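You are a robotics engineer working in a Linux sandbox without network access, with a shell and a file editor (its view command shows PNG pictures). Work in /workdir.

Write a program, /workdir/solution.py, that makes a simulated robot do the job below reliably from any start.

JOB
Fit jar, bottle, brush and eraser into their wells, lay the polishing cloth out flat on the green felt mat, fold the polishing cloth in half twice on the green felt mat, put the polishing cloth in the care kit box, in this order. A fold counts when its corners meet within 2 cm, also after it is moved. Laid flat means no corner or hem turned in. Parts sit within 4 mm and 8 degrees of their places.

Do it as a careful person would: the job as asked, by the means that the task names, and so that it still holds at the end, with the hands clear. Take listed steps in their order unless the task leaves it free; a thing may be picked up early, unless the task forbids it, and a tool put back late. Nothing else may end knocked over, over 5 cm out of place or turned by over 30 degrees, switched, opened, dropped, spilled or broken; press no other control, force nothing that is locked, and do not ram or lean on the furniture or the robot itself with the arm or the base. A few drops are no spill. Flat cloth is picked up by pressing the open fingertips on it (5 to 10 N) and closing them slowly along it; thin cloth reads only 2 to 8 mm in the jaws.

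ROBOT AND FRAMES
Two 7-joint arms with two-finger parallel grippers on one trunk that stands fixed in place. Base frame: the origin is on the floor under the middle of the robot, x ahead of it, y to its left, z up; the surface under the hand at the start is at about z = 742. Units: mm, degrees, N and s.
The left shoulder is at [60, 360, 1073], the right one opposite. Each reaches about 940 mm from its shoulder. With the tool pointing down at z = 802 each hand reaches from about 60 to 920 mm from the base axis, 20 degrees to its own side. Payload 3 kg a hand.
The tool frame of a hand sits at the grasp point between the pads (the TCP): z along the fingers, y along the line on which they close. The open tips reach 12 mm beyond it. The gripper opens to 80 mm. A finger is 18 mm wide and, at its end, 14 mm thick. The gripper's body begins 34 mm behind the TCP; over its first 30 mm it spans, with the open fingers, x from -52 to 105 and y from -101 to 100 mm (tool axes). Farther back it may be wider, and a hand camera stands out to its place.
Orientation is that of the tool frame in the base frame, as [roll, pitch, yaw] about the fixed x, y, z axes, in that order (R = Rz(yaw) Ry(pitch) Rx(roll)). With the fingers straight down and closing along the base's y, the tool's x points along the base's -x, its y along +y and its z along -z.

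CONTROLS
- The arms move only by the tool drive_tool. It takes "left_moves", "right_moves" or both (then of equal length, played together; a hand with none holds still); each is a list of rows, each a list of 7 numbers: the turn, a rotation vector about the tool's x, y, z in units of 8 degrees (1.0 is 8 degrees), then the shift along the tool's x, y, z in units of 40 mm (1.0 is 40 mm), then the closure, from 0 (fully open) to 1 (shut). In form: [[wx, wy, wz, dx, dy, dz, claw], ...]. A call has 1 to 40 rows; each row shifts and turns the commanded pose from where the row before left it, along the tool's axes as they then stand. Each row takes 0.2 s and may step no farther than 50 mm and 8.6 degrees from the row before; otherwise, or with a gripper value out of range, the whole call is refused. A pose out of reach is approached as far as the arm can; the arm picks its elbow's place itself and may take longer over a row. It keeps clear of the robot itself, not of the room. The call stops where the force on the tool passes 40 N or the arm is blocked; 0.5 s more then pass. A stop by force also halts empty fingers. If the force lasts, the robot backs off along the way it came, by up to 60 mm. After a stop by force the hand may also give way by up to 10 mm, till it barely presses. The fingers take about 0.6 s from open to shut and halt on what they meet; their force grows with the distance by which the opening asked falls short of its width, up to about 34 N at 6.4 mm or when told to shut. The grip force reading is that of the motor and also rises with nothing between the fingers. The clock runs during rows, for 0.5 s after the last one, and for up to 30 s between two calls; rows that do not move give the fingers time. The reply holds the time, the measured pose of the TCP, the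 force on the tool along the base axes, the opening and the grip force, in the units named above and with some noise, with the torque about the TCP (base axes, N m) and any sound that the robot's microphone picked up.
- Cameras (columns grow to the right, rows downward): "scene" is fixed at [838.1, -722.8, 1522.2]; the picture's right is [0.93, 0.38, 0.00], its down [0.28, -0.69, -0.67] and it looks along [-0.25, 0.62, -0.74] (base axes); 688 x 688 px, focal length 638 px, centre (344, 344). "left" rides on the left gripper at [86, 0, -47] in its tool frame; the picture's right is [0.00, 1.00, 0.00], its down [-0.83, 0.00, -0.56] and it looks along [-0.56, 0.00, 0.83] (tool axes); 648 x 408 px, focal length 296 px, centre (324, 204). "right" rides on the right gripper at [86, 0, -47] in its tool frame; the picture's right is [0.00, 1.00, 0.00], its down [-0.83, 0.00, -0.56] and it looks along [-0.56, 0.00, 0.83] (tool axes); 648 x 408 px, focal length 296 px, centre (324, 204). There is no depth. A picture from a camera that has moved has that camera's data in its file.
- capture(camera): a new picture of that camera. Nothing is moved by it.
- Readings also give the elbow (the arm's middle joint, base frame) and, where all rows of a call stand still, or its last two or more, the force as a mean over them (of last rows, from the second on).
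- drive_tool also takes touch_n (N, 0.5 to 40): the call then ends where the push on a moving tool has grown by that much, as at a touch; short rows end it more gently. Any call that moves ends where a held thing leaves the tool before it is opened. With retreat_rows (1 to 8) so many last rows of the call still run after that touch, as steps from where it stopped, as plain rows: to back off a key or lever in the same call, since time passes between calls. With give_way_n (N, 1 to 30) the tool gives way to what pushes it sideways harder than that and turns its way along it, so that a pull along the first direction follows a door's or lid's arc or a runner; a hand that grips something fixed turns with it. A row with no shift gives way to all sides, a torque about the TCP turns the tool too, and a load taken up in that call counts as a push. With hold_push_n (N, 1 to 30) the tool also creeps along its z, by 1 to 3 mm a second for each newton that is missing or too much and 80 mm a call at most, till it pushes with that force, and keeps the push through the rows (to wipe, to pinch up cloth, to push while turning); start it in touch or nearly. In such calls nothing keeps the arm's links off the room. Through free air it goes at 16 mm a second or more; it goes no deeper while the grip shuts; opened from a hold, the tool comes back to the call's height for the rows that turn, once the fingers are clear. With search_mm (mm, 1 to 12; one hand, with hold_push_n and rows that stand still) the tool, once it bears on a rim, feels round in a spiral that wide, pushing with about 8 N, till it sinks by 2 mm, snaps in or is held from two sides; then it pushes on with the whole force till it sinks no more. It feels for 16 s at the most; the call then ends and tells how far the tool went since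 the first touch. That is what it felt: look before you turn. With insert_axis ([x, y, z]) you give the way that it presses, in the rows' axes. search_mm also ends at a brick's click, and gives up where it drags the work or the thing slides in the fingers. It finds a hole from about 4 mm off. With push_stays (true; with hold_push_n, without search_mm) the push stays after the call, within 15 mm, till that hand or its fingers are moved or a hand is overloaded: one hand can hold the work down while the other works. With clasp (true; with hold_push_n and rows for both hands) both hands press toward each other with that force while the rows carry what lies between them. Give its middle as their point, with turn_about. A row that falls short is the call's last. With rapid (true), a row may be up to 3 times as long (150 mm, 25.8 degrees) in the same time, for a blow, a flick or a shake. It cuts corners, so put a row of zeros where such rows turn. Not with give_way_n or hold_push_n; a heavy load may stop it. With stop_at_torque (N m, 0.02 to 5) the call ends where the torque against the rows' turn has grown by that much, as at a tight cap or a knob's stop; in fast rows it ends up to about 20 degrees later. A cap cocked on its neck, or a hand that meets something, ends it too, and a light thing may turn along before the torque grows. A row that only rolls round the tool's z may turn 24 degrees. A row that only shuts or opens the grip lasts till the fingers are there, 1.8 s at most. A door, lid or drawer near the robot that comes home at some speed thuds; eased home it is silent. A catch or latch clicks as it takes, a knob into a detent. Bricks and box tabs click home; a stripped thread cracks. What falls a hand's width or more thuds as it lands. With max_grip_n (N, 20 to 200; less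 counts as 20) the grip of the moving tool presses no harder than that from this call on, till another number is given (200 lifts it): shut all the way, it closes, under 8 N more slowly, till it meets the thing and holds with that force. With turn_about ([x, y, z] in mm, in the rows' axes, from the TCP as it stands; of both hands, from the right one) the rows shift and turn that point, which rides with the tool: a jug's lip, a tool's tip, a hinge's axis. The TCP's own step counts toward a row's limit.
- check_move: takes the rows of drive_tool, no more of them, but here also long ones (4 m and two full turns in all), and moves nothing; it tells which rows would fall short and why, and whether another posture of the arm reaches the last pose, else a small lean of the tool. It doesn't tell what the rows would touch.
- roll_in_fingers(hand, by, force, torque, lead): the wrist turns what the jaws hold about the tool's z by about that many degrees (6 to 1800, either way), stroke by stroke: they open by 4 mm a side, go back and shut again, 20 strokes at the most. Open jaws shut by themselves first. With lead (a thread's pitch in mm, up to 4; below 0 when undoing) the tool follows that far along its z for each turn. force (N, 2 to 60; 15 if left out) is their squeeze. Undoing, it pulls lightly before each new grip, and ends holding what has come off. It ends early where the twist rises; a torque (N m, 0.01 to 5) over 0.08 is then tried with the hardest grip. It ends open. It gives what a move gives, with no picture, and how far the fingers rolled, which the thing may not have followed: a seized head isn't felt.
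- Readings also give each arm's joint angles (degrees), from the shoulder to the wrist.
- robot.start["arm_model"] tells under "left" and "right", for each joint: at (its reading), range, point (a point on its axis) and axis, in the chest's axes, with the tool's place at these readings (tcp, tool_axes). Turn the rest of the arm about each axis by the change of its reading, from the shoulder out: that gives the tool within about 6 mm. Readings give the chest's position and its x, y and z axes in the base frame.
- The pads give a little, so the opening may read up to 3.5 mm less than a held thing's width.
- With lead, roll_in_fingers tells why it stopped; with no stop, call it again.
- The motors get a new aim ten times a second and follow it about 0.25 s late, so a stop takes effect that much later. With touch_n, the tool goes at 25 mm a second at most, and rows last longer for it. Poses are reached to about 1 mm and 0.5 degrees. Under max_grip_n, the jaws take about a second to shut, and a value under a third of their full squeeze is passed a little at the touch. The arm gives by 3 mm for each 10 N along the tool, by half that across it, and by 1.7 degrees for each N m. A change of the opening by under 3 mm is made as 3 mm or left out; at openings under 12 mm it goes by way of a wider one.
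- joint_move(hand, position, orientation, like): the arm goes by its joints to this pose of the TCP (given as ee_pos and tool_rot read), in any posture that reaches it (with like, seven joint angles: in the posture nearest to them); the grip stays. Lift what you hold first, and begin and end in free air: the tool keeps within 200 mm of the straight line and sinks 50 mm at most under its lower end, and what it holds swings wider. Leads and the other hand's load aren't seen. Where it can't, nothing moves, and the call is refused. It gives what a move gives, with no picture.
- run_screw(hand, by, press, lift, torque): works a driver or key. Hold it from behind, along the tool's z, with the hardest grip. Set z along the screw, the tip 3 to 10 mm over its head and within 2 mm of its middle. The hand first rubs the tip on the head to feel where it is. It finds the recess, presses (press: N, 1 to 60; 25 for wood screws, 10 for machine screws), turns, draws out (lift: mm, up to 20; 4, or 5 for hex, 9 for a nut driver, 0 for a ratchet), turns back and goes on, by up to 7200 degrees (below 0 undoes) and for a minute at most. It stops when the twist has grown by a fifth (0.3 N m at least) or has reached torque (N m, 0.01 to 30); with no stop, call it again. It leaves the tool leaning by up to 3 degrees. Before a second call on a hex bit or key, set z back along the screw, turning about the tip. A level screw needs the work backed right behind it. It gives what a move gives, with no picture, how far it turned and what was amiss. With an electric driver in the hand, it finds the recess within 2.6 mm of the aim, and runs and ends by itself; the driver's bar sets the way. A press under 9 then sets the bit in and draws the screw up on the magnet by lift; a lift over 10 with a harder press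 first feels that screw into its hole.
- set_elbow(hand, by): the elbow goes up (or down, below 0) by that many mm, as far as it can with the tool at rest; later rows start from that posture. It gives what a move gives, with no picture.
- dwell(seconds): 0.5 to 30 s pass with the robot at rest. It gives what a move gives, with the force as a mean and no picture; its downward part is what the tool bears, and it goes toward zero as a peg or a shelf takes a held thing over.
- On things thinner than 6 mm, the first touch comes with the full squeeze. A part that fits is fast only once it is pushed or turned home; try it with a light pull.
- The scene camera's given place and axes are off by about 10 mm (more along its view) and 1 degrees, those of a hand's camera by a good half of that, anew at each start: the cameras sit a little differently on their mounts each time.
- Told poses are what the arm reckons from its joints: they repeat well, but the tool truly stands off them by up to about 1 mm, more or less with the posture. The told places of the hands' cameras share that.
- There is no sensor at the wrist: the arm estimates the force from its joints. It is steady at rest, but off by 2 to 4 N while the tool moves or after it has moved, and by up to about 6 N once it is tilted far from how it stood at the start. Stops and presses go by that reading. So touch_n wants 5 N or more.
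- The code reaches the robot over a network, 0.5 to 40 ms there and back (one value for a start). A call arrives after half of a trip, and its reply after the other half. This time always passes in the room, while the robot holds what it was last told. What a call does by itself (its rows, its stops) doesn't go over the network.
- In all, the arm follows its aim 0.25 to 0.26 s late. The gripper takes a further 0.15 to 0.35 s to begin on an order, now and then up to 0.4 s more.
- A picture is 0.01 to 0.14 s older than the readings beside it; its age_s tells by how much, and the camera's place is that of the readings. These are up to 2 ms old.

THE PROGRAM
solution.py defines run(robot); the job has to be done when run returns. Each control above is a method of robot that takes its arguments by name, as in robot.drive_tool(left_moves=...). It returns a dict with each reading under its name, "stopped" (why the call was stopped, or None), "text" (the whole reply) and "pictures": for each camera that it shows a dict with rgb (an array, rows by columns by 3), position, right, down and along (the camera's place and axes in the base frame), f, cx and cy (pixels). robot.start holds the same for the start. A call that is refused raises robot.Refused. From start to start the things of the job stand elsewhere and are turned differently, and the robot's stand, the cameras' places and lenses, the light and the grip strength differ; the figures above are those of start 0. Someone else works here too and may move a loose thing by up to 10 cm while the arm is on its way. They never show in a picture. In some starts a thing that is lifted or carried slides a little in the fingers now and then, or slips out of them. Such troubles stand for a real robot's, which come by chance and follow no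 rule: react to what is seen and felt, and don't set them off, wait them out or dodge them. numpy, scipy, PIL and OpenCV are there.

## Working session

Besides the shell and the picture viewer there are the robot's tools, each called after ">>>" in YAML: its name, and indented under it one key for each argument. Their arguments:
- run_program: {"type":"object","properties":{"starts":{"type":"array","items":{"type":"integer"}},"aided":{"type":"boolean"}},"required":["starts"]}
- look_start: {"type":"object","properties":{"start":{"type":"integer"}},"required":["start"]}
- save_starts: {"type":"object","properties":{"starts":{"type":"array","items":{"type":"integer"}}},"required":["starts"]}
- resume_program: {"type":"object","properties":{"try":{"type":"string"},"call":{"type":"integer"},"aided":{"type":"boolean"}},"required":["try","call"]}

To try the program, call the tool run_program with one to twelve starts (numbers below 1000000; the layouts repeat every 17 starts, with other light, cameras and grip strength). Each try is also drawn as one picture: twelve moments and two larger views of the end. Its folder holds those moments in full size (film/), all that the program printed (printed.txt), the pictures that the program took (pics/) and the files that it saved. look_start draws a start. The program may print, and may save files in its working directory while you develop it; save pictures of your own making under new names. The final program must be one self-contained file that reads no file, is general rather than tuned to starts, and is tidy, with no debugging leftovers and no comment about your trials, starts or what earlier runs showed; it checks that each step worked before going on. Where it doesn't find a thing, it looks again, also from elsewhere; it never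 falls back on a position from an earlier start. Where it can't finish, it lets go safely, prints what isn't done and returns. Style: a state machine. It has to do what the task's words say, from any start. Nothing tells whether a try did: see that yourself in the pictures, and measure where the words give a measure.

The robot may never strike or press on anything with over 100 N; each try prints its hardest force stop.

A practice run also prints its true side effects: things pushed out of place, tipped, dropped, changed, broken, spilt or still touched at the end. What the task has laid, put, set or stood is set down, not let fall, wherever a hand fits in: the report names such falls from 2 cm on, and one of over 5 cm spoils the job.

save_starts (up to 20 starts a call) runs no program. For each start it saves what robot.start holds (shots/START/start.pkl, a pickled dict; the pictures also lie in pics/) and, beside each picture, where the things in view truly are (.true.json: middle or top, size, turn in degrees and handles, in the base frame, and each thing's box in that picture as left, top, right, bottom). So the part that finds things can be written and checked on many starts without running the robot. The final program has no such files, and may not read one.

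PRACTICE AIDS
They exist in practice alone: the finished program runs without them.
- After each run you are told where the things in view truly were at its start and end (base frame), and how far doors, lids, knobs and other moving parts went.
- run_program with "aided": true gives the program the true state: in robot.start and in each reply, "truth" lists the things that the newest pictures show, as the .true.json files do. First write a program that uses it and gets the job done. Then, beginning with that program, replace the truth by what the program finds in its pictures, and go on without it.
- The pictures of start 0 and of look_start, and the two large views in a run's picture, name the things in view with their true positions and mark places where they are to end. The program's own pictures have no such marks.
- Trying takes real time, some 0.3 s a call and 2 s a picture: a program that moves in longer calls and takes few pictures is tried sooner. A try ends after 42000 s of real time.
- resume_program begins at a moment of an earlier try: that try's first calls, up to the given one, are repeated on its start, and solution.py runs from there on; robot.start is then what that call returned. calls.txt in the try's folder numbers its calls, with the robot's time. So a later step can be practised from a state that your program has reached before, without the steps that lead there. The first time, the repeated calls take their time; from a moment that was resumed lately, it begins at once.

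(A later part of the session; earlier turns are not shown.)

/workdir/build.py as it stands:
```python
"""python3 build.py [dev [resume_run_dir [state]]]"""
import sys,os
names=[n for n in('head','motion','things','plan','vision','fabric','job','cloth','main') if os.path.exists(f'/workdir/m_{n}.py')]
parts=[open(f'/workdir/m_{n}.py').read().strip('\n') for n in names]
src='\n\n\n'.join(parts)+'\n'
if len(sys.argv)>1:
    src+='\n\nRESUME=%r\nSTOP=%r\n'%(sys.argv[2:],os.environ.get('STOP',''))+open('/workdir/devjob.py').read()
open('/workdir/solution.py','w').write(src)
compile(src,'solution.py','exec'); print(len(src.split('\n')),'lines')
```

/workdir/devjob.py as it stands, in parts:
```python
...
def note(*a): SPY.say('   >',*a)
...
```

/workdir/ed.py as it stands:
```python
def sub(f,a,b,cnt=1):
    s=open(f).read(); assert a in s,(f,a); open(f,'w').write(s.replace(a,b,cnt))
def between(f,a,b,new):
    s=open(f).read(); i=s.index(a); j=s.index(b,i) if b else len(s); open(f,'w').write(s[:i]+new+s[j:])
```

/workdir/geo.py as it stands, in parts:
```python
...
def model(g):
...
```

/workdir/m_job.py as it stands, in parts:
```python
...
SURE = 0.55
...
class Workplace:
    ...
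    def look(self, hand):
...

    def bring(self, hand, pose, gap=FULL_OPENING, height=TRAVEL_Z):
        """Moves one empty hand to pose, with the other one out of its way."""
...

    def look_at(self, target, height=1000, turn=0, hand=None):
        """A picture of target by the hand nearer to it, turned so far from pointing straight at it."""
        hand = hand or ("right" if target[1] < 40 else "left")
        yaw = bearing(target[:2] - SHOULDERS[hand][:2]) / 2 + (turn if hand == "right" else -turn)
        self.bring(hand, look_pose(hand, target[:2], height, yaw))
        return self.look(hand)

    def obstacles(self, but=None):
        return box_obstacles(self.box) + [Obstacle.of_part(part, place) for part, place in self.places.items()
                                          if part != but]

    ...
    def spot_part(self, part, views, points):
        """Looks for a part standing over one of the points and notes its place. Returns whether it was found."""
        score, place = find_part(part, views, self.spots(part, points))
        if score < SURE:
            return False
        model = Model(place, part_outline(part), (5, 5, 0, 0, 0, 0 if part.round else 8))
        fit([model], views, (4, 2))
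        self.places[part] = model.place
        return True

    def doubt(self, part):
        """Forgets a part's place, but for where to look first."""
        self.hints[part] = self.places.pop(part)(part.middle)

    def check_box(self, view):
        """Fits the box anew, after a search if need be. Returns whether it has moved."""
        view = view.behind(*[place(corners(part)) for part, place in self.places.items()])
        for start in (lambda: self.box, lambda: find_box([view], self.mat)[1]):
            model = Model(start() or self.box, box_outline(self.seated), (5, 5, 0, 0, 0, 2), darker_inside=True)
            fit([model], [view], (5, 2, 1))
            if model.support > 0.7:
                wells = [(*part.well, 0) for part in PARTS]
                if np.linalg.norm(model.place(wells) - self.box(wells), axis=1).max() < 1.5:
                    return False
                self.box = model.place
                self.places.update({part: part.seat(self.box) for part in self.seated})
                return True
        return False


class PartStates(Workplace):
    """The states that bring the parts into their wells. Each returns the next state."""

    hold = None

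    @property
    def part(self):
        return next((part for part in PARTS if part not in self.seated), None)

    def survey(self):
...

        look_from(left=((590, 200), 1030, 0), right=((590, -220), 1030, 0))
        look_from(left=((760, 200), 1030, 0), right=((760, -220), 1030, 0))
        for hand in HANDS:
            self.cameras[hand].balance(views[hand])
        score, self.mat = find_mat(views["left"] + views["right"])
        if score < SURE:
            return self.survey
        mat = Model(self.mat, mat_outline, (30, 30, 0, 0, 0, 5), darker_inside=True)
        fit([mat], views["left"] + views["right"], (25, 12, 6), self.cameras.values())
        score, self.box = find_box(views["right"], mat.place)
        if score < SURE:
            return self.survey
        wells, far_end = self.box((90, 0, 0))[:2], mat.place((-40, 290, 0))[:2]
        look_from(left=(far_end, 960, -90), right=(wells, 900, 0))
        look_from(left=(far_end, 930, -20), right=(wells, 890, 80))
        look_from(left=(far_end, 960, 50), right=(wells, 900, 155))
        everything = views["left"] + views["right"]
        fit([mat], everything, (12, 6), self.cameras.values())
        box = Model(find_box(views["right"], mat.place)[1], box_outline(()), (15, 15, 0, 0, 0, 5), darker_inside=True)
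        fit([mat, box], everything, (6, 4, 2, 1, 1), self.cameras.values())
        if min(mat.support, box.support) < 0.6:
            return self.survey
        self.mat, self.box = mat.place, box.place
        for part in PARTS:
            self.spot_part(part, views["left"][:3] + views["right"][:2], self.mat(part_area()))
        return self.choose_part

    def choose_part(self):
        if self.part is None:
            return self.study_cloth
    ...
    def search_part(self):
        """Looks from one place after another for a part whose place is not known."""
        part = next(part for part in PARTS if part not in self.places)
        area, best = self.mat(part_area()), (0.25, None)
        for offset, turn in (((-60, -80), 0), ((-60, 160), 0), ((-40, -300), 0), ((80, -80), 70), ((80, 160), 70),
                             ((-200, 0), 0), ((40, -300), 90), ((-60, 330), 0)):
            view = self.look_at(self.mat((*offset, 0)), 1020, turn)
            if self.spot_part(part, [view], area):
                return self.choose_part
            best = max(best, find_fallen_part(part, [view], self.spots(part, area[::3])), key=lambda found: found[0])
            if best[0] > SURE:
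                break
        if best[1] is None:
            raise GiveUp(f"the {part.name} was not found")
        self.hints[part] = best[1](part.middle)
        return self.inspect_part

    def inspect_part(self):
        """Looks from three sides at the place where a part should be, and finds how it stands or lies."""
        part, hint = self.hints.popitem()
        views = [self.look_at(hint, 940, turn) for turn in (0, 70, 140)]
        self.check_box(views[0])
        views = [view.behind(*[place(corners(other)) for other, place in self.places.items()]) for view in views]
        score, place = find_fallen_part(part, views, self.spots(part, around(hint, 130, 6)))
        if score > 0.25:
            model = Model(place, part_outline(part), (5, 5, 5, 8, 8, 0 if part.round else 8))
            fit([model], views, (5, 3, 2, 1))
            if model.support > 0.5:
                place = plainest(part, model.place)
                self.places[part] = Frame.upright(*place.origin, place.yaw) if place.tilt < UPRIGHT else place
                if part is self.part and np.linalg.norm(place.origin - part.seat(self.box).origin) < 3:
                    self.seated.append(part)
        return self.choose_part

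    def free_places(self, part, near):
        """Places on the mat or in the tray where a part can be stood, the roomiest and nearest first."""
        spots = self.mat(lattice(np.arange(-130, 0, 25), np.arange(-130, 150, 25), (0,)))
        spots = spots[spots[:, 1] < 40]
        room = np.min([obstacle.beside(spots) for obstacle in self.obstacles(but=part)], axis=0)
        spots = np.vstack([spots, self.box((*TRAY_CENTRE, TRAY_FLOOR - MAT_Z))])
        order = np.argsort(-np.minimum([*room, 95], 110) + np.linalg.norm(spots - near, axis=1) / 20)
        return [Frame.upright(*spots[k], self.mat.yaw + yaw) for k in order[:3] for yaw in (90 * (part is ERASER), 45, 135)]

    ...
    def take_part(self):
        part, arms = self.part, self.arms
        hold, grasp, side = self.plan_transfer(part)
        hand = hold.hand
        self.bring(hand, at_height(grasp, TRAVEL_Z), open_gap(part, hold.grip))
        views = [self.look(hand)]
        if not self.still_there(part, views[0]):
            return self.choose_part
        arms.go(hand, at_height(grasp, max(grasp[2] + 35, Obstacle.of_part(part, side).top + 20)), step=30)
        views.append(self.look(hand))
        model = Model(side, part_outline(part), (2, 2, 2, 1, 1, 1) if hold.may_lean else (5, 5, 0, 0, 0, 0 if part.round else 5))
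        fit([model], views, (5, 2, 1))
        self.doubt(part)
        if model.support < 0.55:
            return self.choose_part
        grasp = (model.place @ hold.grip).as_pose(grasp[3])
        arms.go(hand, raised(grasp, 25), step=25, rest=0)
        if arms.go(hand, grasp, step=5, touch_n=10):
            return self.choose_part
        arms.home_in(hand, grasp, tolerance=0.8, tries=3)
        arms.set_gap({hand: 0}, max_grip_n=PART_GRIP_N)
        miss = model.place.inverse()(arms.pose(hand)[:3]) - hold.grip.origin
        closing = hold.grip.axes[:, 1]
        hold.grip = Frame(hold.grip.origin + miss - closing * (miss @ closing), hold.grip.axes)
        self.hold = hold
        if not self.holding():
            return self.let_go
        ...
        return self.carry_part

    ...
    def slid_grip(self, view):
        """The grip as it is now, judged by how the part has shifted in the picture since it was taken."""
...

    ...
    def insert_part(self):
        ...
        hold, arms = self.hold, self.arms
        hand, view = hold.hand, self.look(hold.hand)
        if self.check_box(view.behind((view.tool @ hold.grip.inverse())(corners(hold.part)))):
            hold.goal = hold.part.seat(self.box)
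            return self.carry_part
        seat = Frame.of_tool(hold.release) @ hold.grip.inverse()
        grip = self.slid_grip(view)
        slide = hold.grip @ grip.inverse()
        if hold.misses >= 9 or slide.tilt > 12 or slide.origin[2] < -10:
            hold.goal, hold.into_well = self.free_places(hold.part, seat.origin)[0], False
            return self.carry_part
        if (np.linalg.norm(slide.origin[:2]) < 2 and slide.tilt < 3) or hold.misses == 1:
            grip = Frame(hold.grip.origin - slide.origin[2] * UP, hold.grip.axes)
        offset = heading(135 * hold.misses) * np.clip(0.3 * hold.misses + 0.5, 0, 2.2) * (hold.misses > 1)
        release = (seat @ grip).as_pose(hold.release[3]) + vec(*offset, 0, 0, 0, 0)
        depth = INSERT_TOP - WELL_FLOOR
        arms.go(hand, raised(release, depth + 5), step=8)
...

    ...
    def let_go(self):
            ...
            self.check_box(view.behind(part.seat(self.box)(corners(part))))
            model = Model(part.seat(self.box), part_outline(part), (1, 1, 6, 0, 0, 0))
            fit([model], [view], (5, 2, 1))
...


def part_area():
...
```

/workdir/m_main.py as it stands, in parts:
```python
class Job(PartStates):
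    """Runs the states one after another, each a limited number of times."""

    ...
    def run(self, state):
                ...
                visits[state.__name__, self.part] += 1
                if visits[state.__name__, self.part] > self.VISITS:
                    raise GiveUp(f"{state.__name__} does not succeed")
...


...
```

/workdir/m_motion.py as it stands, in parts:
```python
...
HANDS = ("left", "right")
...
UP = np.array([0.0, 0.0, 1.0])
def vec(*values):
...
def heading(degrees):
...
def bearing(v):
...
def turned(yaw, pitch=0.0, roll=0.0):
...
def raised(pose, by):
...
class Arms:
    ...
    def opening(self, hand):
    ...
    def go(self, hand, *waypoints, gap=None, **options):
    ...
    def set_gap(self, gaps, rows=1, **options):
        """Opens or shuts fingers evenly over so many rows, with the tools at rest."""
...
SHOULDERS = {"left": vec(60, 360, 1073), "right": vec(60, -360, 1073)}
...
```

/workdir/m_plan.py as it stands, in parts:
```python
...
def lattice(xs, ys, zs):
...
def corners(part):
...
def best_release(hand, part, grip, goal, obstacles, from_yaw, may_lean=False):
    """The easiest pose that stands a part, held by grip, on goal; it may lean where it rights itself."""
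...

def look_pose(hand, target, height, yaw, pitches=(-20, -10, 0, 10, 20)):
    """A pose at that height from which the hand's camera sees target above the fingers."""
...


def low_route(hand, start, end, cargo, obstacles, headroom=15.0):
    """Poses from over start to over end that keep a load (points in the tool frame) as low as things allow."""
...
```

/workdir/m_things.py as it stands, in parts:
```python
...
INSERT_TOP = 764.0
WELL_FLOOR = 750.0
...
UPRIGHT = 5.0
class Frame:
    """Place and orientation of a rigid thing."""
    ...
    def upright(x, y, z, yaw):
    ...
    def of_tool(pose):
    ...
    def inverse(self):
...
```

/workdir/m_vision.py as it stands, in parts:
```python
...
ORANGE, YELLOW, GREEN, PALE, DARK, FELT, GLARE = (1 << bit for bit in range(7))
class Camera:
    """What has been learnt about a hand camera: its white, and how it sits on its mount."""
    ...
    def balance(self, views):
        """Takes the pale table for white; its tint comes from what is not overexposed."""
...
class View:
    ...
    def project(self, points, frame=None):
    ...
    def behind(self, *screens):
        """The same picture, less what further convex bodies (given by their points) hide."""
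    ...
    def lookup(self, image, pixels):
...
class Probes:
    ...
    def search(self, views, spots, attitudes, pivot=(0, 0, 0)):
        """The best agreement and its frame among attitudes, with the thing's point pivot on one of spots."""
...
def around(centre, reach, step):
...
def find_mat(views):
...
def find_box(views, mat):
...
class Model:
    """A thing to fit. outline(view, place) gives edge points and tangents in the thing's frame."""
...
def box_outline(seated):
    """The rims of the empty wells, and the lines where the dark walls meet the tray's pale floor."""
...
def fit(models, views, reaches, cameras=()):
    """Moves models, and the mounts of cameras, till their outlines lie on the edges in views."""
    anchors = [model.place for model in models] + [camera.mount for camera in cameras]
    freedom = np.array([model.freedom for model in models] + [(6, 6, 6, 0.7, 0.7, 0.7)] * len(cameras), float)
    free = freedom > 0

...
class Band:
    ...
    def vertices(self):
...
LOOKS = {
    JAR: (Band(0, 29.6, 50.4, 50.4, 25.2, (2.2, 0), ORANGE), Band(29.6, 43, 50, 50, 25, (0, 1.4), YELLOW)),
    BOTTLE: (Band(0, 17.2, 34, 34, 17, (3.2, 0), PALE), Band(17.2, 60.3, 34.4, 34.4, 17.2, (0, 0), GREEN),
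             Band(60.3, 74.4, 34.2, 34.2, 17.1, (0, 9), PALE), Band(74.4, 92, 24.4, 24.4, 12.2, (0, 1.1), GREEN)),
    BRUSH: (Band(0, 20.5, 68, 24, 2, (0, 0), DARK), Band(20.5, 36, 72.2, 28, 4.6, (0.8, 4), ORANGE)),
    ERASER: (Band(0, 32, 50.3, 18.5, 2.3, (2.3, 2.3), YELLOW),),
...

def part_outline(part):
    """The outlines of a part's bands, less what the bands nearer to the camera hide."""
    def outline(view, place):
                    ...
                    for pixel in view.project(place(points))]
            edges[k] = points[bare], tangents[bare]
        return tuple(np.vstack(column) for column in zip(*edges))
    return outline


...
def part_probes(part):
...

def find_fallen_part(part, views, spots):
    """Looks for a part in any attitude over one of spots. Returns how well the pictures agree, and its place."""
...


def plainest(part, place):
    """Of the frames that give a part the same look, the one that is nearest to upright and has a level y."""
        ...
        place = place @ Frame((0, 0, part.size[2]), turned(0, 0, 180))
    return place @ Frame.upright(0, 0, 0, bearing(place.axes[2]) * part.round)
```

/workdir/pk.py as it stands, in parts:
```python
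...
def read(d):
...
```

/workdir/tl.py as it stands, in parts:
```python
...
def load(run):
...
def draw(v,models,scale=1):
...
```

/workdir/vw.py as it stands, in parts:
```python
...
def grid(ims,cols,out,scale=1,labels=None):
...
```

View /workdir/v/a.jpg

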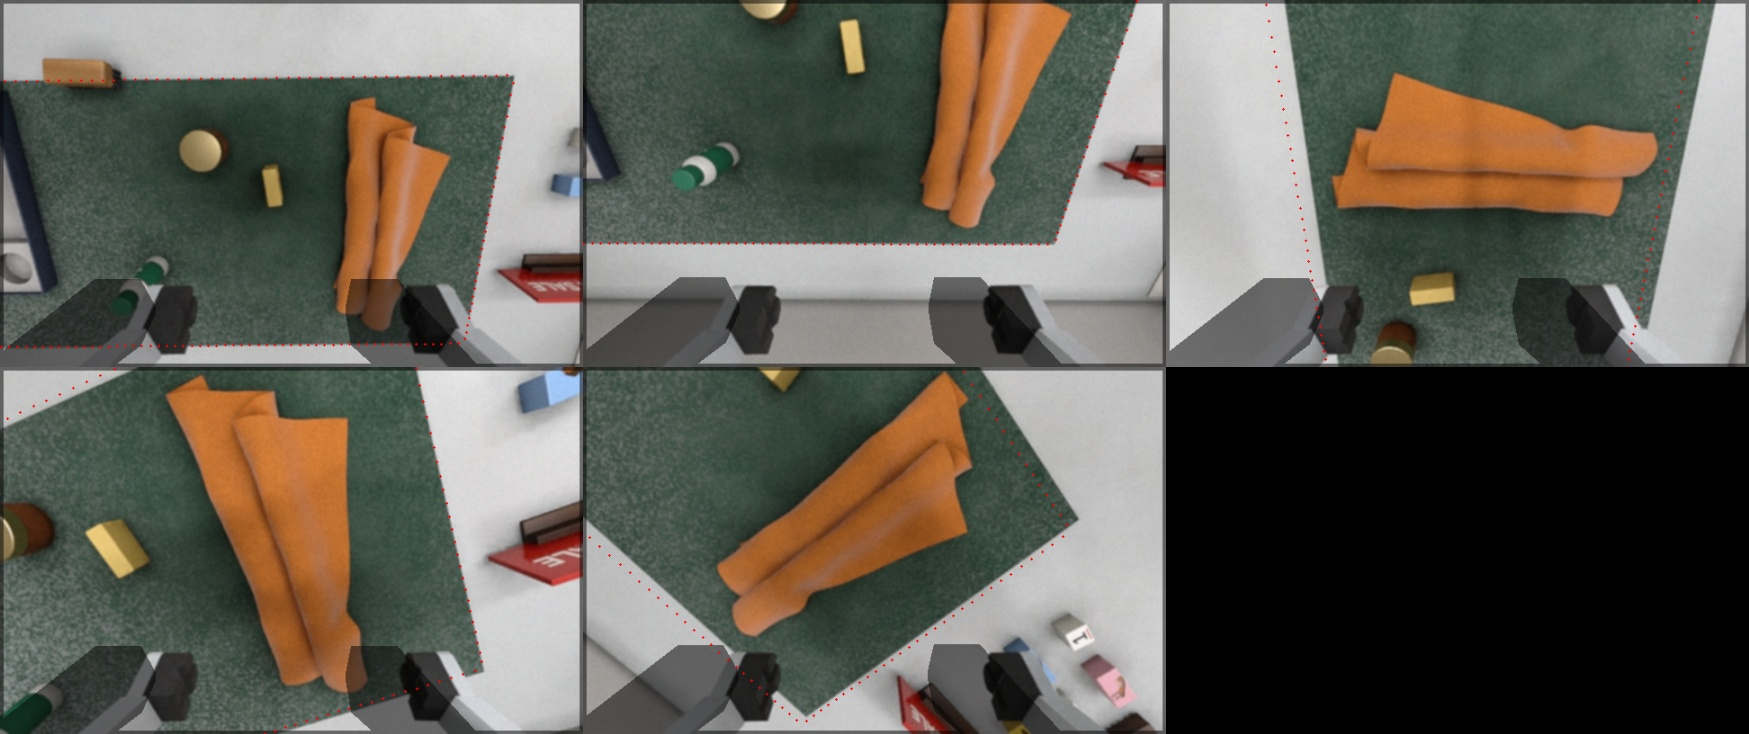

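```bash
cd /workdir && python3 - <<'E'
from ed import *
sub('m_vision.py','''    anchors = [model.place for model in models] + [camera.mount for camera in cameras]
''','''    anchors = [model.place for model in models] + [Frame.upright(0, 0, 0, 0)] * len(cameras)
''')
E
cat > t7.py <<'E'
from tl import *
for run in sorted(glob.glob('/workdir/runs/05[46]*')):
    J,S,V=load(run); V=[v for v in V if v.tag=='survey'][-10:]; t=time.time()
    C={h:Camera() for h in HANDS}
    for v in V: v.camera=C[v.hand]
    for h in HANDS: C[h].balance([v for v in V[:4] if v.hand==h])
    score,m=find_mat(V[:4]); mat=Model(m,mat_outline,(60,60,0,0,0,5),True); fit([mat],V[:4],(30,15,8)); o=mat.place.origin
    sb,b=find_box([v for v in V[:4] if v.hand=='right'],mat.place)
    fit([mat],V,(30,20,12,6),C.values()); 
    box=Model(find_box([v for v in V if v.hand=='right'],mat.place)[1],box_outline(()),(15,15,0,0,0,5),True); fit([mat,box],V,(6,4,2,1,1),C.values())
    tr=V[0].truth['matT']['top']
    print(run[-7:],'%.2f %.2f'%(score,sb),m.origin-tr,o-tr,mat.place.origin-tr,box.place.origin-tr+(55,305,0),'%.2f %.2f'%(mat.support,box.support),[C[h].mount.origin for h in HANDS],'%.1fs'%(time.time()-t))
E
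python3 t7.py
```

```text
_start0 0.97 0.99 [0. 5. 0.] [ 6.1 13.1  0. ] [0.5 0.3 0. ] [ 0.6 -0.1  0. ] 0.98 0.99 [array([-9.8, -3.2, -1.4]), array([  0.7,  -4.3, -10. ])] 3.3s
start13 0.95 0.98 [0. 5. 0.] [ 2.  14.3  0. ] [-0.2  0.5  0. ] [0.7 0.2 0. ] 0.98 0.96 [array([ 5.2,  1.8, -3.8]), array([ -0.5,  -3.1, -11.4])] 2.9s
start14 0.93 1.00 [ 0. -5.  0.] [ 0.5 -2.5  0. ] [-0.   0.4  0. ] [ 0.4 -0.1  0. ] 0.98 1.00 [array([ 5.2, -0.1, -5.6]), array([ 0.1, -1.4,  6.4])] 2.9s
_start3 0.94 0.98 [10. -5.  0.] [4.2 2.3 0. ] [-0.7 -0.5  0. ] [-0.4 -0.9  0. ] 0.98 1.00 [array([-2.5, -1.3,  4.9]), array([-3.8, -1.8,  1.7])] 3.0s
_start8 0.93 1.00 [-10.   5.   0.] [-4.6 -1.   0. ] [-0.3 -0.1  0. ] [-0.  -0.4  0. ] 0.99 0.98 [array([3.2, 6.8, 4.7]), array([ 5.3,  2.8, -2.7])] 3.0s
_start9 0.75 0.97 [10. -5.  0.] [ 1.8 -4.9  0. ] [-0.2  0.6  0. ] [-0.2  0.4  0. ] 0.95 0.99 [array([ 2.7,  1. , -1.8]), array([-10.7,  -4. ,  -6.3])] 2.7s
start18 0.93 0.98 [0. 5. 0.] [0.8 7.3 0. ] [0.4 0.2 0. ] [0.1 0.2 0. ] 0.99 1.00 [array([2.2, 2.5, 3.5]), array([-4.9, -1.5, -4.5])] 2.8s
start19 0.95 1.00 [-10. -15.   0.] [-6.9 -3.9  0. ] [ 0.1 -0.3  0. ] [-0.1 -0.7  0. ] 0.99 0.99 [array([-2.6,  9.9,  2.2]), array([-2.8,  1.5,  7.7])] 2.9s
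start21 0.97 1.00 [-10. -15.   0.] [-1.9 -4.6  0. ] [-0.2  0.6  0. ] [0.4 0.1 0. ] 0.99 1.00 [array([3.8, 2.7, 0.1]), array([2.7, 0.5, 4.6])] 3.1s
start22 0.94 0.98 [10. -5.  0.] [2.3 0.5 0. ] [-0.5  0.1  0. ] [-0.1 -0.2  0. ] 0.96 1.00 [array([-2.3, -6.4, -5. ]), array([ 1. , -1.4, -2.3])] 3.1s
start23 0.95 1.00 [10. -5.  0.] [2.2 4.9 0. ] [-0.3  0.8  0. ] [-0.3  0.7  0. ] 1.00 0.99 [array([-1. , -2.6,  1. ]), array([-1.3, -0.5,  3.3])] 3.1s
start24 0.92 0.99 [ 10. -15.   0.] [ 3.6 -6.1  0. ] [0.3 0.7 0. ] [-0.4  0.5  0. ] 0.99 0.98 [array([ 4.5, -1.7, -7.1]), array([1.8, 0.6, 6.6])] 3.1s
start27 0.97 0.99 [-10.   5.   0.] [-1.7 -6.4  0. ] [ 0.2 -0.1  0. ] [ 0.3 -0.4  0. ] 0.98 0.99 [array([ -0.7,   3.5, -11.8]), array([ 3.2,  4.1, -7. ])] 3.0s
start28 0.96 0.99 [ 0. -5.  0.] [ 2.3 -2.3  0. ] [0.2 0.5 0. ] [0.  0.4 0. ] 0.99 1.00 [array([ 3.2, -0.8, -1.5]), array([-1.1, -3.6, -3.7])] 3.0s
start29 1.00 0.99 [0. 5. 0.] [-2.3  2.4  0. ] [-0.3  0.6  0. ] [0.5 0.2 0. ] 0.99 0.98 [array([-3.9,  4. ,  1.8]), array([ -2.5,  -2.2, -13.6])] 3.0s
start32 0.98 0.99 [0. 5. 0.] [ 3.5 -0.2  0. ] [-0.2  1.   0. ] [0.5 0.6 0. ] 1.00 0.99 [array([0.1, 2.5, 4.1]), array([ 1.7, -7.2,  0.8])] 3.1s
_start8 0.93 1.00 [-10.   5.   0.] [-4.4 -1.1  0. ] [-0.2 -0.3  0. ] [-0.1 -0.5  0. ] 0.98 0.98 [array([2.7, 6.8, 4.8]), array([ 5.3,  2.9, -2.9])] 3.0s
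_start9 0.75 0.97 [10. -5.  0.] [ 1.7 -4.9  0. ] [-0.   0.5  0. ] [0.1 0.2 0. ] 0.95 1.00 [array([ 2.3,  0.9, -1.6]), array([-11.1,  -4.2,  -6.3])] 3.3s
```

```bash
cd /workdir && python3 - <<'E'
from ed import *
sub('m_job.py','''        mat = Model(self.mat, mat_outline, (30, 30, 0, 0, 0, 5), darker_inside=True)
        fit([mat], views["left"] + views["right"], (25, 12, 6), self.cameras.values())
''','''        mat = Model(self.mat, mat_outline, (60, 60, 0, 0, 0, 5), darker_inside=True)
        fit([mat], views["left"] + views["right"], (30, 15, 8))
''')
sub('m_job.py','fit([mat], everything, (12, 6), self','fit([mat], everything, (30, 20, 12, 6), self')
sub('m_job.py','if min(mat.support, box.support) < 0.6:','if min(mat.support, box.support) < 0.75:')
E
cat > t8.py <<'E'
from tl import *
for run in sorted(glob.glob('/workdir/runs/%s*'%sys.argv[1])):
    J,S,V=load(run)
    for k,(n,s) in enumerate(S):
        if n!='insert_part': continue
        K=Job.__new__(Job); K.__dict__.update(s); h=K.hold
        v=[v for v in V if v.tag==n and abs(v.clock-s['arms'].reading['clock'])<.1][0]
        g=K.slid_grip(v); sl=h.grip@g.inverse(); tr=v.truth.get(h.part.name); 
        if not tr or (S[k+1][0]=='let_go' and h.misses==0 and np.linalg.norm(sl.origin)<1.5): continue
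        print(run[-7:],h.part.name,h.misses,S[k+1][0],'slide',sl.origin,'%.1f'%sl.tilt,'err est',(v.tool@g.inverse())(h.part.middle)-tr['centre'],'nom',(v.tool@h.grip.inverse())(h.part.middle)-tr['centre'],tr['tilt'],'box err',(K.box.origin-v.truth['box']['centre'])[:2] if 'box' in v.truth else '')
E
python3 t8.py 056; grep -v truth runs/056_start27/trace.txt | sed -n '/insert_part bottle/,/let_go bottle/p' | cut -c1-60,200-400 | head -50
```

```text
start19 bottle 0 insert_part slide [-0.3 -0.1  0.6] 0.5 err est [-2.5 -1.7  0.1] nom [-1.9 -1.3 -0.5] 0 box err [-0.1 -0.7]
start19 bottle 1 let_go slide [-0.4 -0.2  0.3] 0.3 err est [-1.8 -1.2  0. ] nom [-1.3 -0.7 -0.3] 1 box err [-0.1 -0.7]
start21 eraser 0 insert_part slide [ 0.1 -0.3 -0.8] 0.1 err est [-0.7 -0.1 -0.7] nom [-1.  -0.2  0.1] 0 box err [0.4 0.1]
start21 eraser 1 let_go slide [-0.  -0.3 -0.9] 0.1 err est [-0.6 -0.3 -0.7] nom [-0.9 -0.3  0.2] 0 box err [0.4 0.1]
start23 jar 0 let_go slide [ 0.2 -0.  -1.5] 0.3 err est [ 0.3 -0.3 -0.7] nom [-0.  -0.4  0.8] 0 box err [-0.3  0.7]
start27 bottle 0 insert_part slide [ 0.6  0.1 -0.8] 0.6 err est [ 0.3 -0.1 -1.1] nom [-0.7 -0.4 -0.3] 0 box err [ 0.3 -0.4]
start27 bottle 1 insert_part slide [ 0.6  0.3 -1. ] 0.7 err est [ 0.2  0.1 -0.7] nom [-0.8 -0.4  0.3] 0 box err [ 0.3 -0.4]
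start27 bottle 2 insert_part slide [ 0.6 -0.  -0.9] 0.7 err est [ 0.6 -0.4 -1.3] nom [-0.5 -0.7 -0.4] 1 box err [ 0.3 -0.4]
start27 bottle 3 insert_part slide [ 0.7 -0.2 -1.2] 0.9 err est [ 0.7 -0.1 -1.2] nom [-0.7 -0.3  0. ] 0 box err [ 0.3 -0.4]
start27 bottle 4 let_go slide [ 0.3 -0.1 -0.9] 0.8 err est [ 0.7 -0.1 -0.8] nom [-0.3 -0.2  0.1] 0 box err [ 0.3 -0.4]
start29 eraser 0 let_go slide [-0.5  0.3 -1.7] 0.0 err est [-0.1 -0.1 -1.5] nom [0.2 0.4 0.2] 0 box err [0.5 0.2]
start32 eraser 0 insert_part slide [ 0.5 -2.5  0. ] 10.3 err est [-0.  -0.4 -0.4] nom [-0.4  0.1 -0.2] 0 box err [0.5 0.6]
start32 eraser 1 let_go slide [-0.8  0.  -0. ] 1.3 err est [-0.3  0.7  0.1] nom [-0.7 -0.1  0.1] 10 box err [0.5 0.6]
_start8 jar 0 carry_part slide [  9.8   0.3 -16.1] 0.6 err est [-0.8 -0.9 -0.4] nom [-7.4 -7.8 15.7] 1 box err [-1.1  1.5]
_start8 jar 0 carry_part slide [  9.3   0.5 -16.4] 0.3 err est [-0.7 -0.5 -0.6] nom [-7.  -7.2 15.8] 1 box err [-0.2 -0.2]
_start8 eraser 0 insert_part slide [ 0.1  0.3 -0.6] 0.4 err est [-1.5 -0.3 -0.7] nom [-1.3 -0.4 -0.1] 0 box err [-0.2 -0.2]
_start8 eraser 1 insert_part slide [-0.2  0.7 -1. ] 0.1 err est [-1.3 -0.5 -1.3] nom [-0.6 -0.3 -0.3] 1 box err [-0.2 -0.2]
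_start8 eraser 2 let_go slide [-0.4  0.2 -0.6] 0.4 err est [-1.1 -0.8 -0.4] nom [-1.1 -0.4  0.2] 0 box err [-0.2 -0.2]
== insert_part bottle (after call 65)
#66 pic 21 right insert_part
#67 t=83.8 real 4 n=3   | r [757.1, -313.3, 832.8] [-179.9, 
#68 t=84.7 real 3 n=2   | r [758.1, -311.8, 832.3] [-179.9, 
#69 t=85.7 real 4 n=2   | r [757.1, -312.3, 831.9] [-179.9, 
#70 t=86.6 real 3 n=2   | r [757.7, -312.0, 832.1] [-179.9, 
#71 t=88.2 real 5 n=4 {'touch_n': 6} stopped in row 4 (right| r [757.6, -312.1, 825.1] [-179.9, 0.0, -165.0] F[-0.1, 0.9, 1.2] o32.3 g26
#72 t=89.3 real 4 n=3   | r [757.5, -312.3, 835.8] [-179.9, 
   cpu 0.2
== insert_part bottle (after call 72)
#73 pic 22 right insert_part
#74 t=90.5 real 3 n=2   | r [757.6, -312.3, 833.0] [-179.9, 
#75 t=92.1 real 5 n=4 {'touch_n': 6} stopped in row 4 (right| r [757.7, -312.2, 824.7] [-179.9, 0.0, -165.0] F[-0.3, 0.8, 0.7] o32.3 g26
#76 t=93.3 real 3 n=3   | r [757.8, -312.7, 836.1] [179.6, 0
   cpu 0.2
== insert_part bottle (after call 76)
#77 pic 23 right insert_part
#78 t=94.4 real 3 n=2   | r [757.9, -313.7, 832.8] [179.6, 0
#79 t=96.1 real 5 n=4 {'touch_n': 6} stopped in row 4 (right| r [757.7, -313.6, 824.7] [179.6, 0.0, -165.0] F[0.6, 1.0, -0.3] o32.3 g26
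#80 t=97.3 real 3 n=3   | r [757.6, -313.2, 835.5] [-179.9, 
   cpu 0.2
== insert_part bottle (after call 80)
#81 pic 24 right insert_part
#82 t=98.4 real 3 n=2   | r [758.1, -311.1, 833.3] [-179.9, 
#83 t=99.3 real 2 n=2   | r [758.1, -311.1, 833.2] [-179.9, 
#84 t=100.3 real 2 n=2   | r [759.4, -311.8, 832.9] [-179.9,
#85 t=101.2 real 2 n=2   | r [758.3, -311.0, 832.8] [-179.9,
#86 t=102.9 real 5 n=4 {'touch_n': 6} stopped in row 4 (righ | r [758.0, -310.9, 825.3] [-179.9, -0.1, -165.0] F[-0.1, -0.8, 1.1] o32.3 g26
#87 t=104.0 real 3 n=3   | r [759.0, -311.1, 835.6] [-179.9,
   cpu 0.2
== insert_part bottle (after call 87)
#88 pic 25 right insert_part
#89 t=105.2 real 3 n=2   | r [756.6, -312.9, 832.8] [-179.9,
#90 t=106.1 real 3 n=2   | r [755.4, -311.8, 832.7] [-179.9,
#91 t=107.1 real 3 n=2   | r [756.6, -311.6, 832.1] [-179.9,
#92 t=108.0 real 4 n=2   | r [755.6, -312.9, 833.0] [-179.9,
#93 t=109.0 real 3 n=2   | r [755.4, -311.7, 832.7] [-179.9,
#94 t=109.9 real 2 n=2   | r [756.4, -312.3, 832.7] [179.6, 
#95 t=111.2 real 4 n=4 {'touch_n': 6}  | r [756.4, -312.3, 8
#96 t=112.8 real 5 n=5 {'touch_n': 7}  | r [756.7, -312.3, 8
   cpu 0.2
== let_go bottle (after call 96)
```

```bash
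cd /workdir && python3 - <<'E'
from ed import *
sub('m_vision.py','''def part_outline(part):
    """The outlines of a part's bands, less what the bands nearer to the camera hide."""''','''def part_outline(part, sunk=-1.0):
    """The outlines of a part's bands, less what nearer bands hide and what is sunk in a well."""''')
sub('m_vision.py','''            edges[k] = points[bare], tangents[bare]
''','''            bare &= points[:, 2] > sunk
            edges[k] = points[bare], tangents[bare]
''')
between('m_vision.py','def find_fallen_part','def plainest','''def fit_part(part, views, place, shift, turn):
    """Fits a part by its edges; shift and turn give its freedom along and about its own axes."""
    model = Model(place, part_outline(part), (*shift, *(turn * vec(1, 1, not part.round))))
    fit([model], views, (5, 3, 1.5))
    return model


def find_any_way(part, views, spots):
    """Looks for a part standing, lying or leaning over one of spots. Returns its merit and its place."""
    probes = part_probes(part)
    colours = sum({band.colour for band in LOOKS[part]} - {PALE, DARK})
    votes = sum(view.lookup(view.classes & colours > 0, view.project(spots + 22 * UP)).astype(int) for view in views)
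    spots = spots[votes >= min(2, len(views))]
    best = (0.0, None)
    for pitch, roll in [(pitch, 0) for pitch in (0, 30, 60, 90, 120, 180)] + [(0, 30), (0, 60), (0, 90)] * (not part.round):
        leaning = (pitch + roll) % 90 > 0
        height = np.abs(turned(0, pitch, roll)[2]) @ part.size / 2
        attitudes = [turned(yaw, pitch, roll) for yaw in range(0, 360, 24)]
        score, place = probes.search(views, spots + height * UP, attitudes, part.middle)
        if score < 0.15:
            continue
        for step in (4, 4, 2, 2, 1):
            nudges = np.vstack([np.zeros(3), UP, -UP] + [np.eye(3)[:2], -np.eye(3)[:2]] * leaning) * 2 * step
            steps = (0, -step, step)
            score, place = probes.search(views, place(part.middle) + lattice(steps, steps, steps if leaning else (0,)),
                                         Rotation.from_rotvec(nudges, degrees=True).as_matrix() @ place.axes, part.middle)
        plumb = np.abs(place.axes[2]).round()
        model = fit_part(part, views, place, *((vec(5, 5, 5), 8) if leaning else (5 * (1 - plumb), 8 * plumb)))
        merit = 0.7 * model.support + 0.3 * score - 0.08 * leaning - 0.03 * bool(pitch + roll)
        if merit > best[0]:
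            best = merit, plainest(part, model.place)
    return best


''')
sub('m_vision.py','''    return place @ Frame.upright(0, 0, 0, bearing(place.axes[2]) * part.round)''','''    if place.tilt < UPRIGHT:
        return Frame.upright(*place.origin, place.yaw)
    return place @ Frame.upright(0, 0, 0, bearing(place.axes[2]) * part.round)''')
between('m_job.py','    def look_at(','    def obstacles','''    def look_at(self, target, height=1000, turn=0, pitches=STEEP):
        """A picture of target by the hand nearer to it, turned so far from pointing straight at it."""
        hand = "right" if target[1] < 40 else "left"
        yaw = bearing(target[:2] - SHOULDERS[hand][:2]) / 2 + (turn if hand == "right" else -turn)
        self.bring(hand, look_pose(hand, target[:2], height, yaw, pitches))
        return self.look(hand)

''')
sub('m_plan.py','def look_pose(hand, target, height, yaw, pitches=(-20, -10, 0, 10, 20)):','STEEP = (-20, -10, 0, 10, 20)\nSLANTING = (15, 5, -5, -20)\n\n\ndef look_pose(hand, target, height, yaw, pitches=STEEP):')
between('m_job.py','        if score < SURE:\n            return False\n        model = Model(place','    def doubt','''        if score < 0.35:
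            return False
        model = fit_part(part, views, place, (5, 5, 0), 8 * UP)
        if score > SURE or model.support > 0.7:
            self.places[part] = model.place
        return part in self.places

''')
between('m_job.py','    def check_box(','class PartStates','''    def unscreened(self, view):
        return view.behind(*[place(corners(part)) for part, place in self.places.items()])

    def check_box(self, view):
        """Fits the box anew, after a search if it is not where it was."""
        view = self.unscreened(view)
        for start in (lambda: self.box, lambda: find_box([view], self.mat)[1]):
            model = Model(start() or self.box, box_outline(self.seated), (5, 5, 0, 0, 0, 1), darker_inside=True)
            fit([model], [view], (5, 2, 1))
            if model.support > 0.8:
                self.box = model.place
                self.places.update({part: part.seat(self.box) for part in self.seated})
                return

    def check_seat(self, part, views):
        """Notes the part as seated if the pictures show it down in its well. Returns whether they do."""
        seat = part.seat(self.box)
        model = Model(seat, part_outline(part, INSERT_TOP - WELL_FLOOR), (1, 1, 6, 0, 0, 0))
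        fit([model], [self.unscreened(view) for view in views], (5, 2, 1))
        if model.support > 0.65 and np.abs(model.place.origin - seat.origin).max() < 3:
            self.hints.pop(part, None)
            self.places[part] = seat
            self.seated.append(part)
        return part in self.seated


''')
between('m_job.py','        area, best = self.mat(part_area()), (0.25, None)','        for offset, turn in','''        area, best = self.mat(part_area()), (0.4, None)
''')
sub('m_job.py','''            best = max(best, find_fallen_part(part, [view], self.spots(part, area[::3])), key=lambda found: found[0])
            if best[0] > SURE:''','''            best = max(best, find_any_way(part, [view], self.spots(part, area[::3])), key=lambda found: found[0])
            if best[0] > 0.8:''')
between('m_job.py','        views = [self.look_at(hint, 940, turn)','    def free_places','''        views = [self.look_at(hint, 910, turn, SLANTING) for turn in (-50, 20, 100)]
        if np.linalg.norm(hint - self.box.origin) < 220:
            self.check_box(views[1].behind(hint + lattice(*[(-30, 30)] * 3)))
        if part is not self.part or not self.check_seat(part, views):
            merit, place = find_any_way(part, [self.unscreened(view) for view in views], self.spots(part, around(hint, 130, 6)))
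            if merit > SURE:
                self.places[part] = place
        return self.choose_part

''')
sub('m_job.py','''        model = Model(side, part_outline(part), (2, 2, 2, 1, 1, 1) if hold.may_lean else (5, 5, 0, 0, 0, 0 if part.round else 5))
        fit([model], views, (5, 2, 1))
''','''        model = fit_part(part, views, side, *((vec(2, 2, 2), 1) if hold.may_lean else ((5, 5, 0), 5 * UP)))
''')
between('m_job.py','        hand, view = hold.hand, self.look(hold.hand)','        offset = heading(135','''        hand, view = hold.hand, self.look(hold.hand)
        self.check_box(view.behind((view.tool @ hold.grip.inverse())(corners(hold.part))))
        seat = hold.part.seat(self.box)
        if np.linalg.norm(seat.origin - hold.goal.origin) > 5:
            hold.goal = seat
            return self.carry_part
        seat = seat @ hold.goal.inverse() @ Frame.of_tool(hold.release) @ hold.grip.inverse()
        grip = self.slid_grip(view)
        slide = (hold.grip @ grip.inverse())(hold.part.middle) - hold.part.middle
        if hold.misses >= 9 or np.linalg.norm(slide) > 11:
            hold.goal, hold.into_well = self.free_places(hold.part, seat.origin)[0], False
            return self.carry_part
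        if (np.linalg.norm(slide[:2]) < 2) != (hold.misses == 1):
            grip = Frame(hold.grip.origin - slide[2] * UP, hold.grip.axes)
''')
between('m_job.py','            model = Model(part.seat(self.box), part_outline(part), (1, 1, 6, 0, 0, 0))','        return self.choose_part\n\n\ndef part_area','''            self.check_seat(part, [view])
''')
sub('m_main.py','''                if visits[state.__name__, self.part] > self.VISITS:''','''                if visits[state.__name__, self.part] > self.VISITS and state != self.choose_part:''')
E
cat > t5.py <<'E'
from tl import *
ims=[];labs=[]
for run in sorted(glob.glob('/workdir/runs/%s*'%sys.argv[1])):
    J,S,V=load(run); done=set()
    for k,(n,s) in enumerate(S):
        K=Job.__new__(Job); K.__dict__.update(s)
        if n=='let_go' and K.hold.into_well and len(sys.argv)>2:
            part=K.hold.part; v=[v for v in V if v.tag==n and v.clock>s['arms'].reading['clock']][0]; seat=part.seat(K.box)
            model = Model(seat, part_outline(part, INSERT_TOP - WELL_FLOOR), (1, 1, 6, 0, 0, 0)); fit([model], [K.unscreened(v)], (5, 2, 1))
            print(run[-7:],part.name,'seat %.2f'%model.support,model.place.origin-seat.origin,v.truth.get(part.name,{}).get('foot_top_z'))
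        if n!='inspect_part': continue
        part,hint=list(K.hints.items())[-1]
        if (part,)+tuple(hint[:2]//30) in done: continue
        done.add((part,)+tuple(hint[:2]//30))
        views=[v for v in V if v.tag==n and v.clock>s['arms'].reading['clock']][:3]
        if len(views)<3: continue
        views = [K.unscreened(view) for view in views]
        t=time.time(); score, place = find_any_way(part, views, K.spots(part, around(hint, 130, 6))); tr=[v.truth.get(part.name) for v in views if part.name in v.truth]; tr=tr[0] if tr else dict(centre=[0,0,0],tilt=-1,yaw=0)
        print(run[-7:],part.name,'merit %.2f'%score,end=' ')
        if place:
            print(place(part.middle)-tr['centre'],'tilt %.1f'%place.tilt,'true',tr['tilt'],'%.1fs'%(time.time()-t))
            for v in views:
                u=v.project(place(part.middle)).astype(int); x=np.clip(u[0]-75,0,648-150); y=np.clip(u[1]-75,0,408-150)
                ims.append(draw(v,[Model(place,part_outline(part),())],2)[2*y:2*y+300,2*x:2*x+300]); labs.append(run[-7:])
grid(ims,6,'v/a.jpg',1,labs)
E
python3 t5.py 056 1
```

```text
start18 jar merit 0.86 [ 0.2 -0.7  0.5] tilt 0.0 true 0 1.4s
start18 jar seat 0.93 [-0.9  0.   1.5] [750.0, 793.0]
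start18 bottle seat 1.00 [-0.1  0.1  0.6] [750.0, 842.0]
start18 brush seat 0.99 [ 0.7  0.6 -0.7] [750.0, 786.0]
start18 eraser seat 1.00 [-0.1  0.7 -1.7] [750.0, 782.0]
start19 jar seat 0.86 [ 0.  -0.9  1.2] [750.0, 793.0]
start19 bottle seat 0.95 [ 0.5  0.5 -0.6] [750.0, 842.0]
start19 brush seat 0.98 [ 0.1  0.5 -2.2] [750.0, 786.0]
start19 eraser seat 0.95 [-0.2 -0.4 -1.1] [750.0, 782.0]
start21 jar seat 0.95 [-0.8 -0.4  1.3] [750.0, 793.0]
start21 bottle seat 0.98 [-0.6  0.4 -0. ] [750.0, 842.0]
start21 brush seat 1.00 [-0.1  0.9 -1.6] [750.0, 786.0]
start21 eraser seat 1.00 [ 0.4  0.9 -1.7] [750.0, 782.0]
start22 jar merit 0.39 [18.2  3.   0.5] tilt 0.0 true 0 1.3s
start23 jar seat 0.90 [-0.5 -0.2  0.9] [750.0, 793.0]
start23 bottle seat 0.94 [ 0.3 -0.3  0.1] [750.0, 842.0]
start23 brush seat 0.00 [0. 0. 0.] [742.0, 778.0]
start23 brush merit 0.94 [-1.1  0.9  0. ] tilt 0.0 true 0 2.4s
start23 brush merit 0.94 [-0.2  0.2  0. ] tilt 0.0 true 0 2.4s
start23 brush merit 0.93 [-0.7  1.2  0. ] tilt 0.0 true 0 2.4s
start23 brush merit 0.94 [-0.1  0.2  0. ] tilt 0.0 true 0 2.4s
start24 jar seat 0.90 [-0.7  0.6  1.2] [750.0, 793.0]
start24 bottle seat 0.98 [0.5 0.1 0.6] [750.0, 842.0]
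start24 brush seat 0.99 [ 0.5  0.1 -0.9] [750.0, 786.0]
start24 eraser seat 1.00 [0.2 0.8 0.4] [750.0, 782.0]
start27 jar seat 0.94 [-2.   0.4  1.6] [750.0, 793.0]
start27 jar merit 0.67 [-0.2 -0.2 14.5] tilt 0.0 true 0 1.3s
start27 bottle seat 0.97 [-1.4  0.1  0.3] [750.0, 842.0]
start27 brush seat 0.97 [ 0.2 -0.7 -0.1] [750.0, 786.0]
start27 eraser seat 0.95 [-1.  -0.2 -1.3] [750.0, 782.0]
start28 jar seat 0.91 [-1.5  0.2  1.7] [750.0, 793.0]
start28 bottle seat 0.99 [0.2 0.5 0.7] [750.0, 842.0]
start28 brush seat 1.00 [-0.2  1.4 -0.7] [750.0, 786.0]
start28 eraser seat 1.00 [-0.1  0.9 -2.1] [750.0, 782.0]
start29 jar seat 0.88 [-0.5 -0.9  0.9] [750.0, 793.0]
start29 bottle seat 0.92 [-0.2  0.4  0.3] [750.0, 842.0]
start29 brush seat 1.00 [-0.1  0.3 -1.1] [750.0, 786.0]
start29 eraser seat 1.00 [-0.   0.2 -1.4] [750.0, 782.0]
start32 jar seat 0.95 [-0.9 -0.9  1. ] [750.0, 793.0]
start32 bottle seat 0.97 [-0.1 -0.2  0.5] [750.0, 842.0]
start32 brush seat 0.96 [ 1.3 -0.7  1.8] [750.0, 786.0]
start32 eraser seat 0.75 [ 0.6  0.  -0. ] [750.0, 782.0]
_start8 jar merit 0.81 [ 0.5 -0.2  0.5] tilt 0.0 true 0 1.3s
_start8 jar seat 0.90 [-0.3 -0.8  0.6] [750.0, 793.0]
_start8 bottle seat 0.92 [0.3 0.5 0.6] [750.0, 842.0]
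_start8 brush seat 0.96 [0.4 1.6 0.2] [750.0, 786.0]
_start8 eraser seat 0.93 [ 0.4 -0.6 -0.6] [750.0, 782.0]
_start9 jar seat 0.00 [0. 0. 0.] [742.0, 785.0]
_start9 jar merit 0.85 [0.2 0.4 0.5] tilt 0.0 true 0 1.5s
_start9 jar seat 0.90 [-0.9 -0.7  1.9] [750.0, 793.0]
_start9 bottle seat 0.97 [ 0.6  0.4 -0.3] [750.0, 842.0]
_start9 brush seat 0.99 [ 0.3  1.  -0.9] [750.0, 786.0]
_start9 eraser seat 0.85 [-0.1  0.2 -0.5] [750.0, 782.0]
_start9 eraser merit 0.72 [1.2 1.3 0.2] tilt 0.0 true 0 1.3s
```

```bash
cd /workdir && cat > dev_drop.py <<'E'
_carry=Job.carry_part; DROPPED=set()
def carry_part(self):
    hold,arms=self.hold,self.arms
    if hold.part in DROPPED or not hold.into_well: return _carry(self)
    DROPPED.add(hold.part); rng=np.random.default_rng(int(self.robot.start['left_ee_pos'][0]*10)+len(DROPPED))
    start, obstacles = arms.aim[hold.hand], self.obstacles()
    _, hold.release = best_release(hold.hand, hold.part, hold.grip, hold.goal, obstacles, start[3])
    hover = raised(hold.release, 29)
    cargo = hold.grip.inverse()(np.vstack([band.vertices[::5] for band in LOOKS[hold.part]]))
    R=low_route(hold.hand, start, hover, cargo, obstacles)
    loc=self.box.inverse()(R[:,:3]); ok=[i for i in range(1,len(R)) if abs(loc[i,1]-100)<16 and abs(loc[i,0])<150 or (abs(loc[i,1])<100 and 50<loc[i,0]<95)] or [len(R)-2]
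    k=int(rng.choice(ok)); arms.go(hold.hand,*R[:k+1],step=35)
    arms.go(hold.hand,R[k]+vec(*rng.uniform(-6,6,2),0,0,0,0)); arms.set_gap({hold.hand:min(80,arms.opening(hold.hand)+30)}); note('DROP',hold.part.name,loc[k])
    return self.let_go
Job.carry_part=carry_part
E
python3 - <<'E'
from ed import *
sub('build.py',"+open('/workdir/devjob.py').read()","+open('/workdir/devjob.py').read()+''.join(open(f).read() for f in os.environ.get('EXTRA','').split())")
E
EXTRA=dev_drop.py python3 build.py dev
```

```text
1319 lines
```

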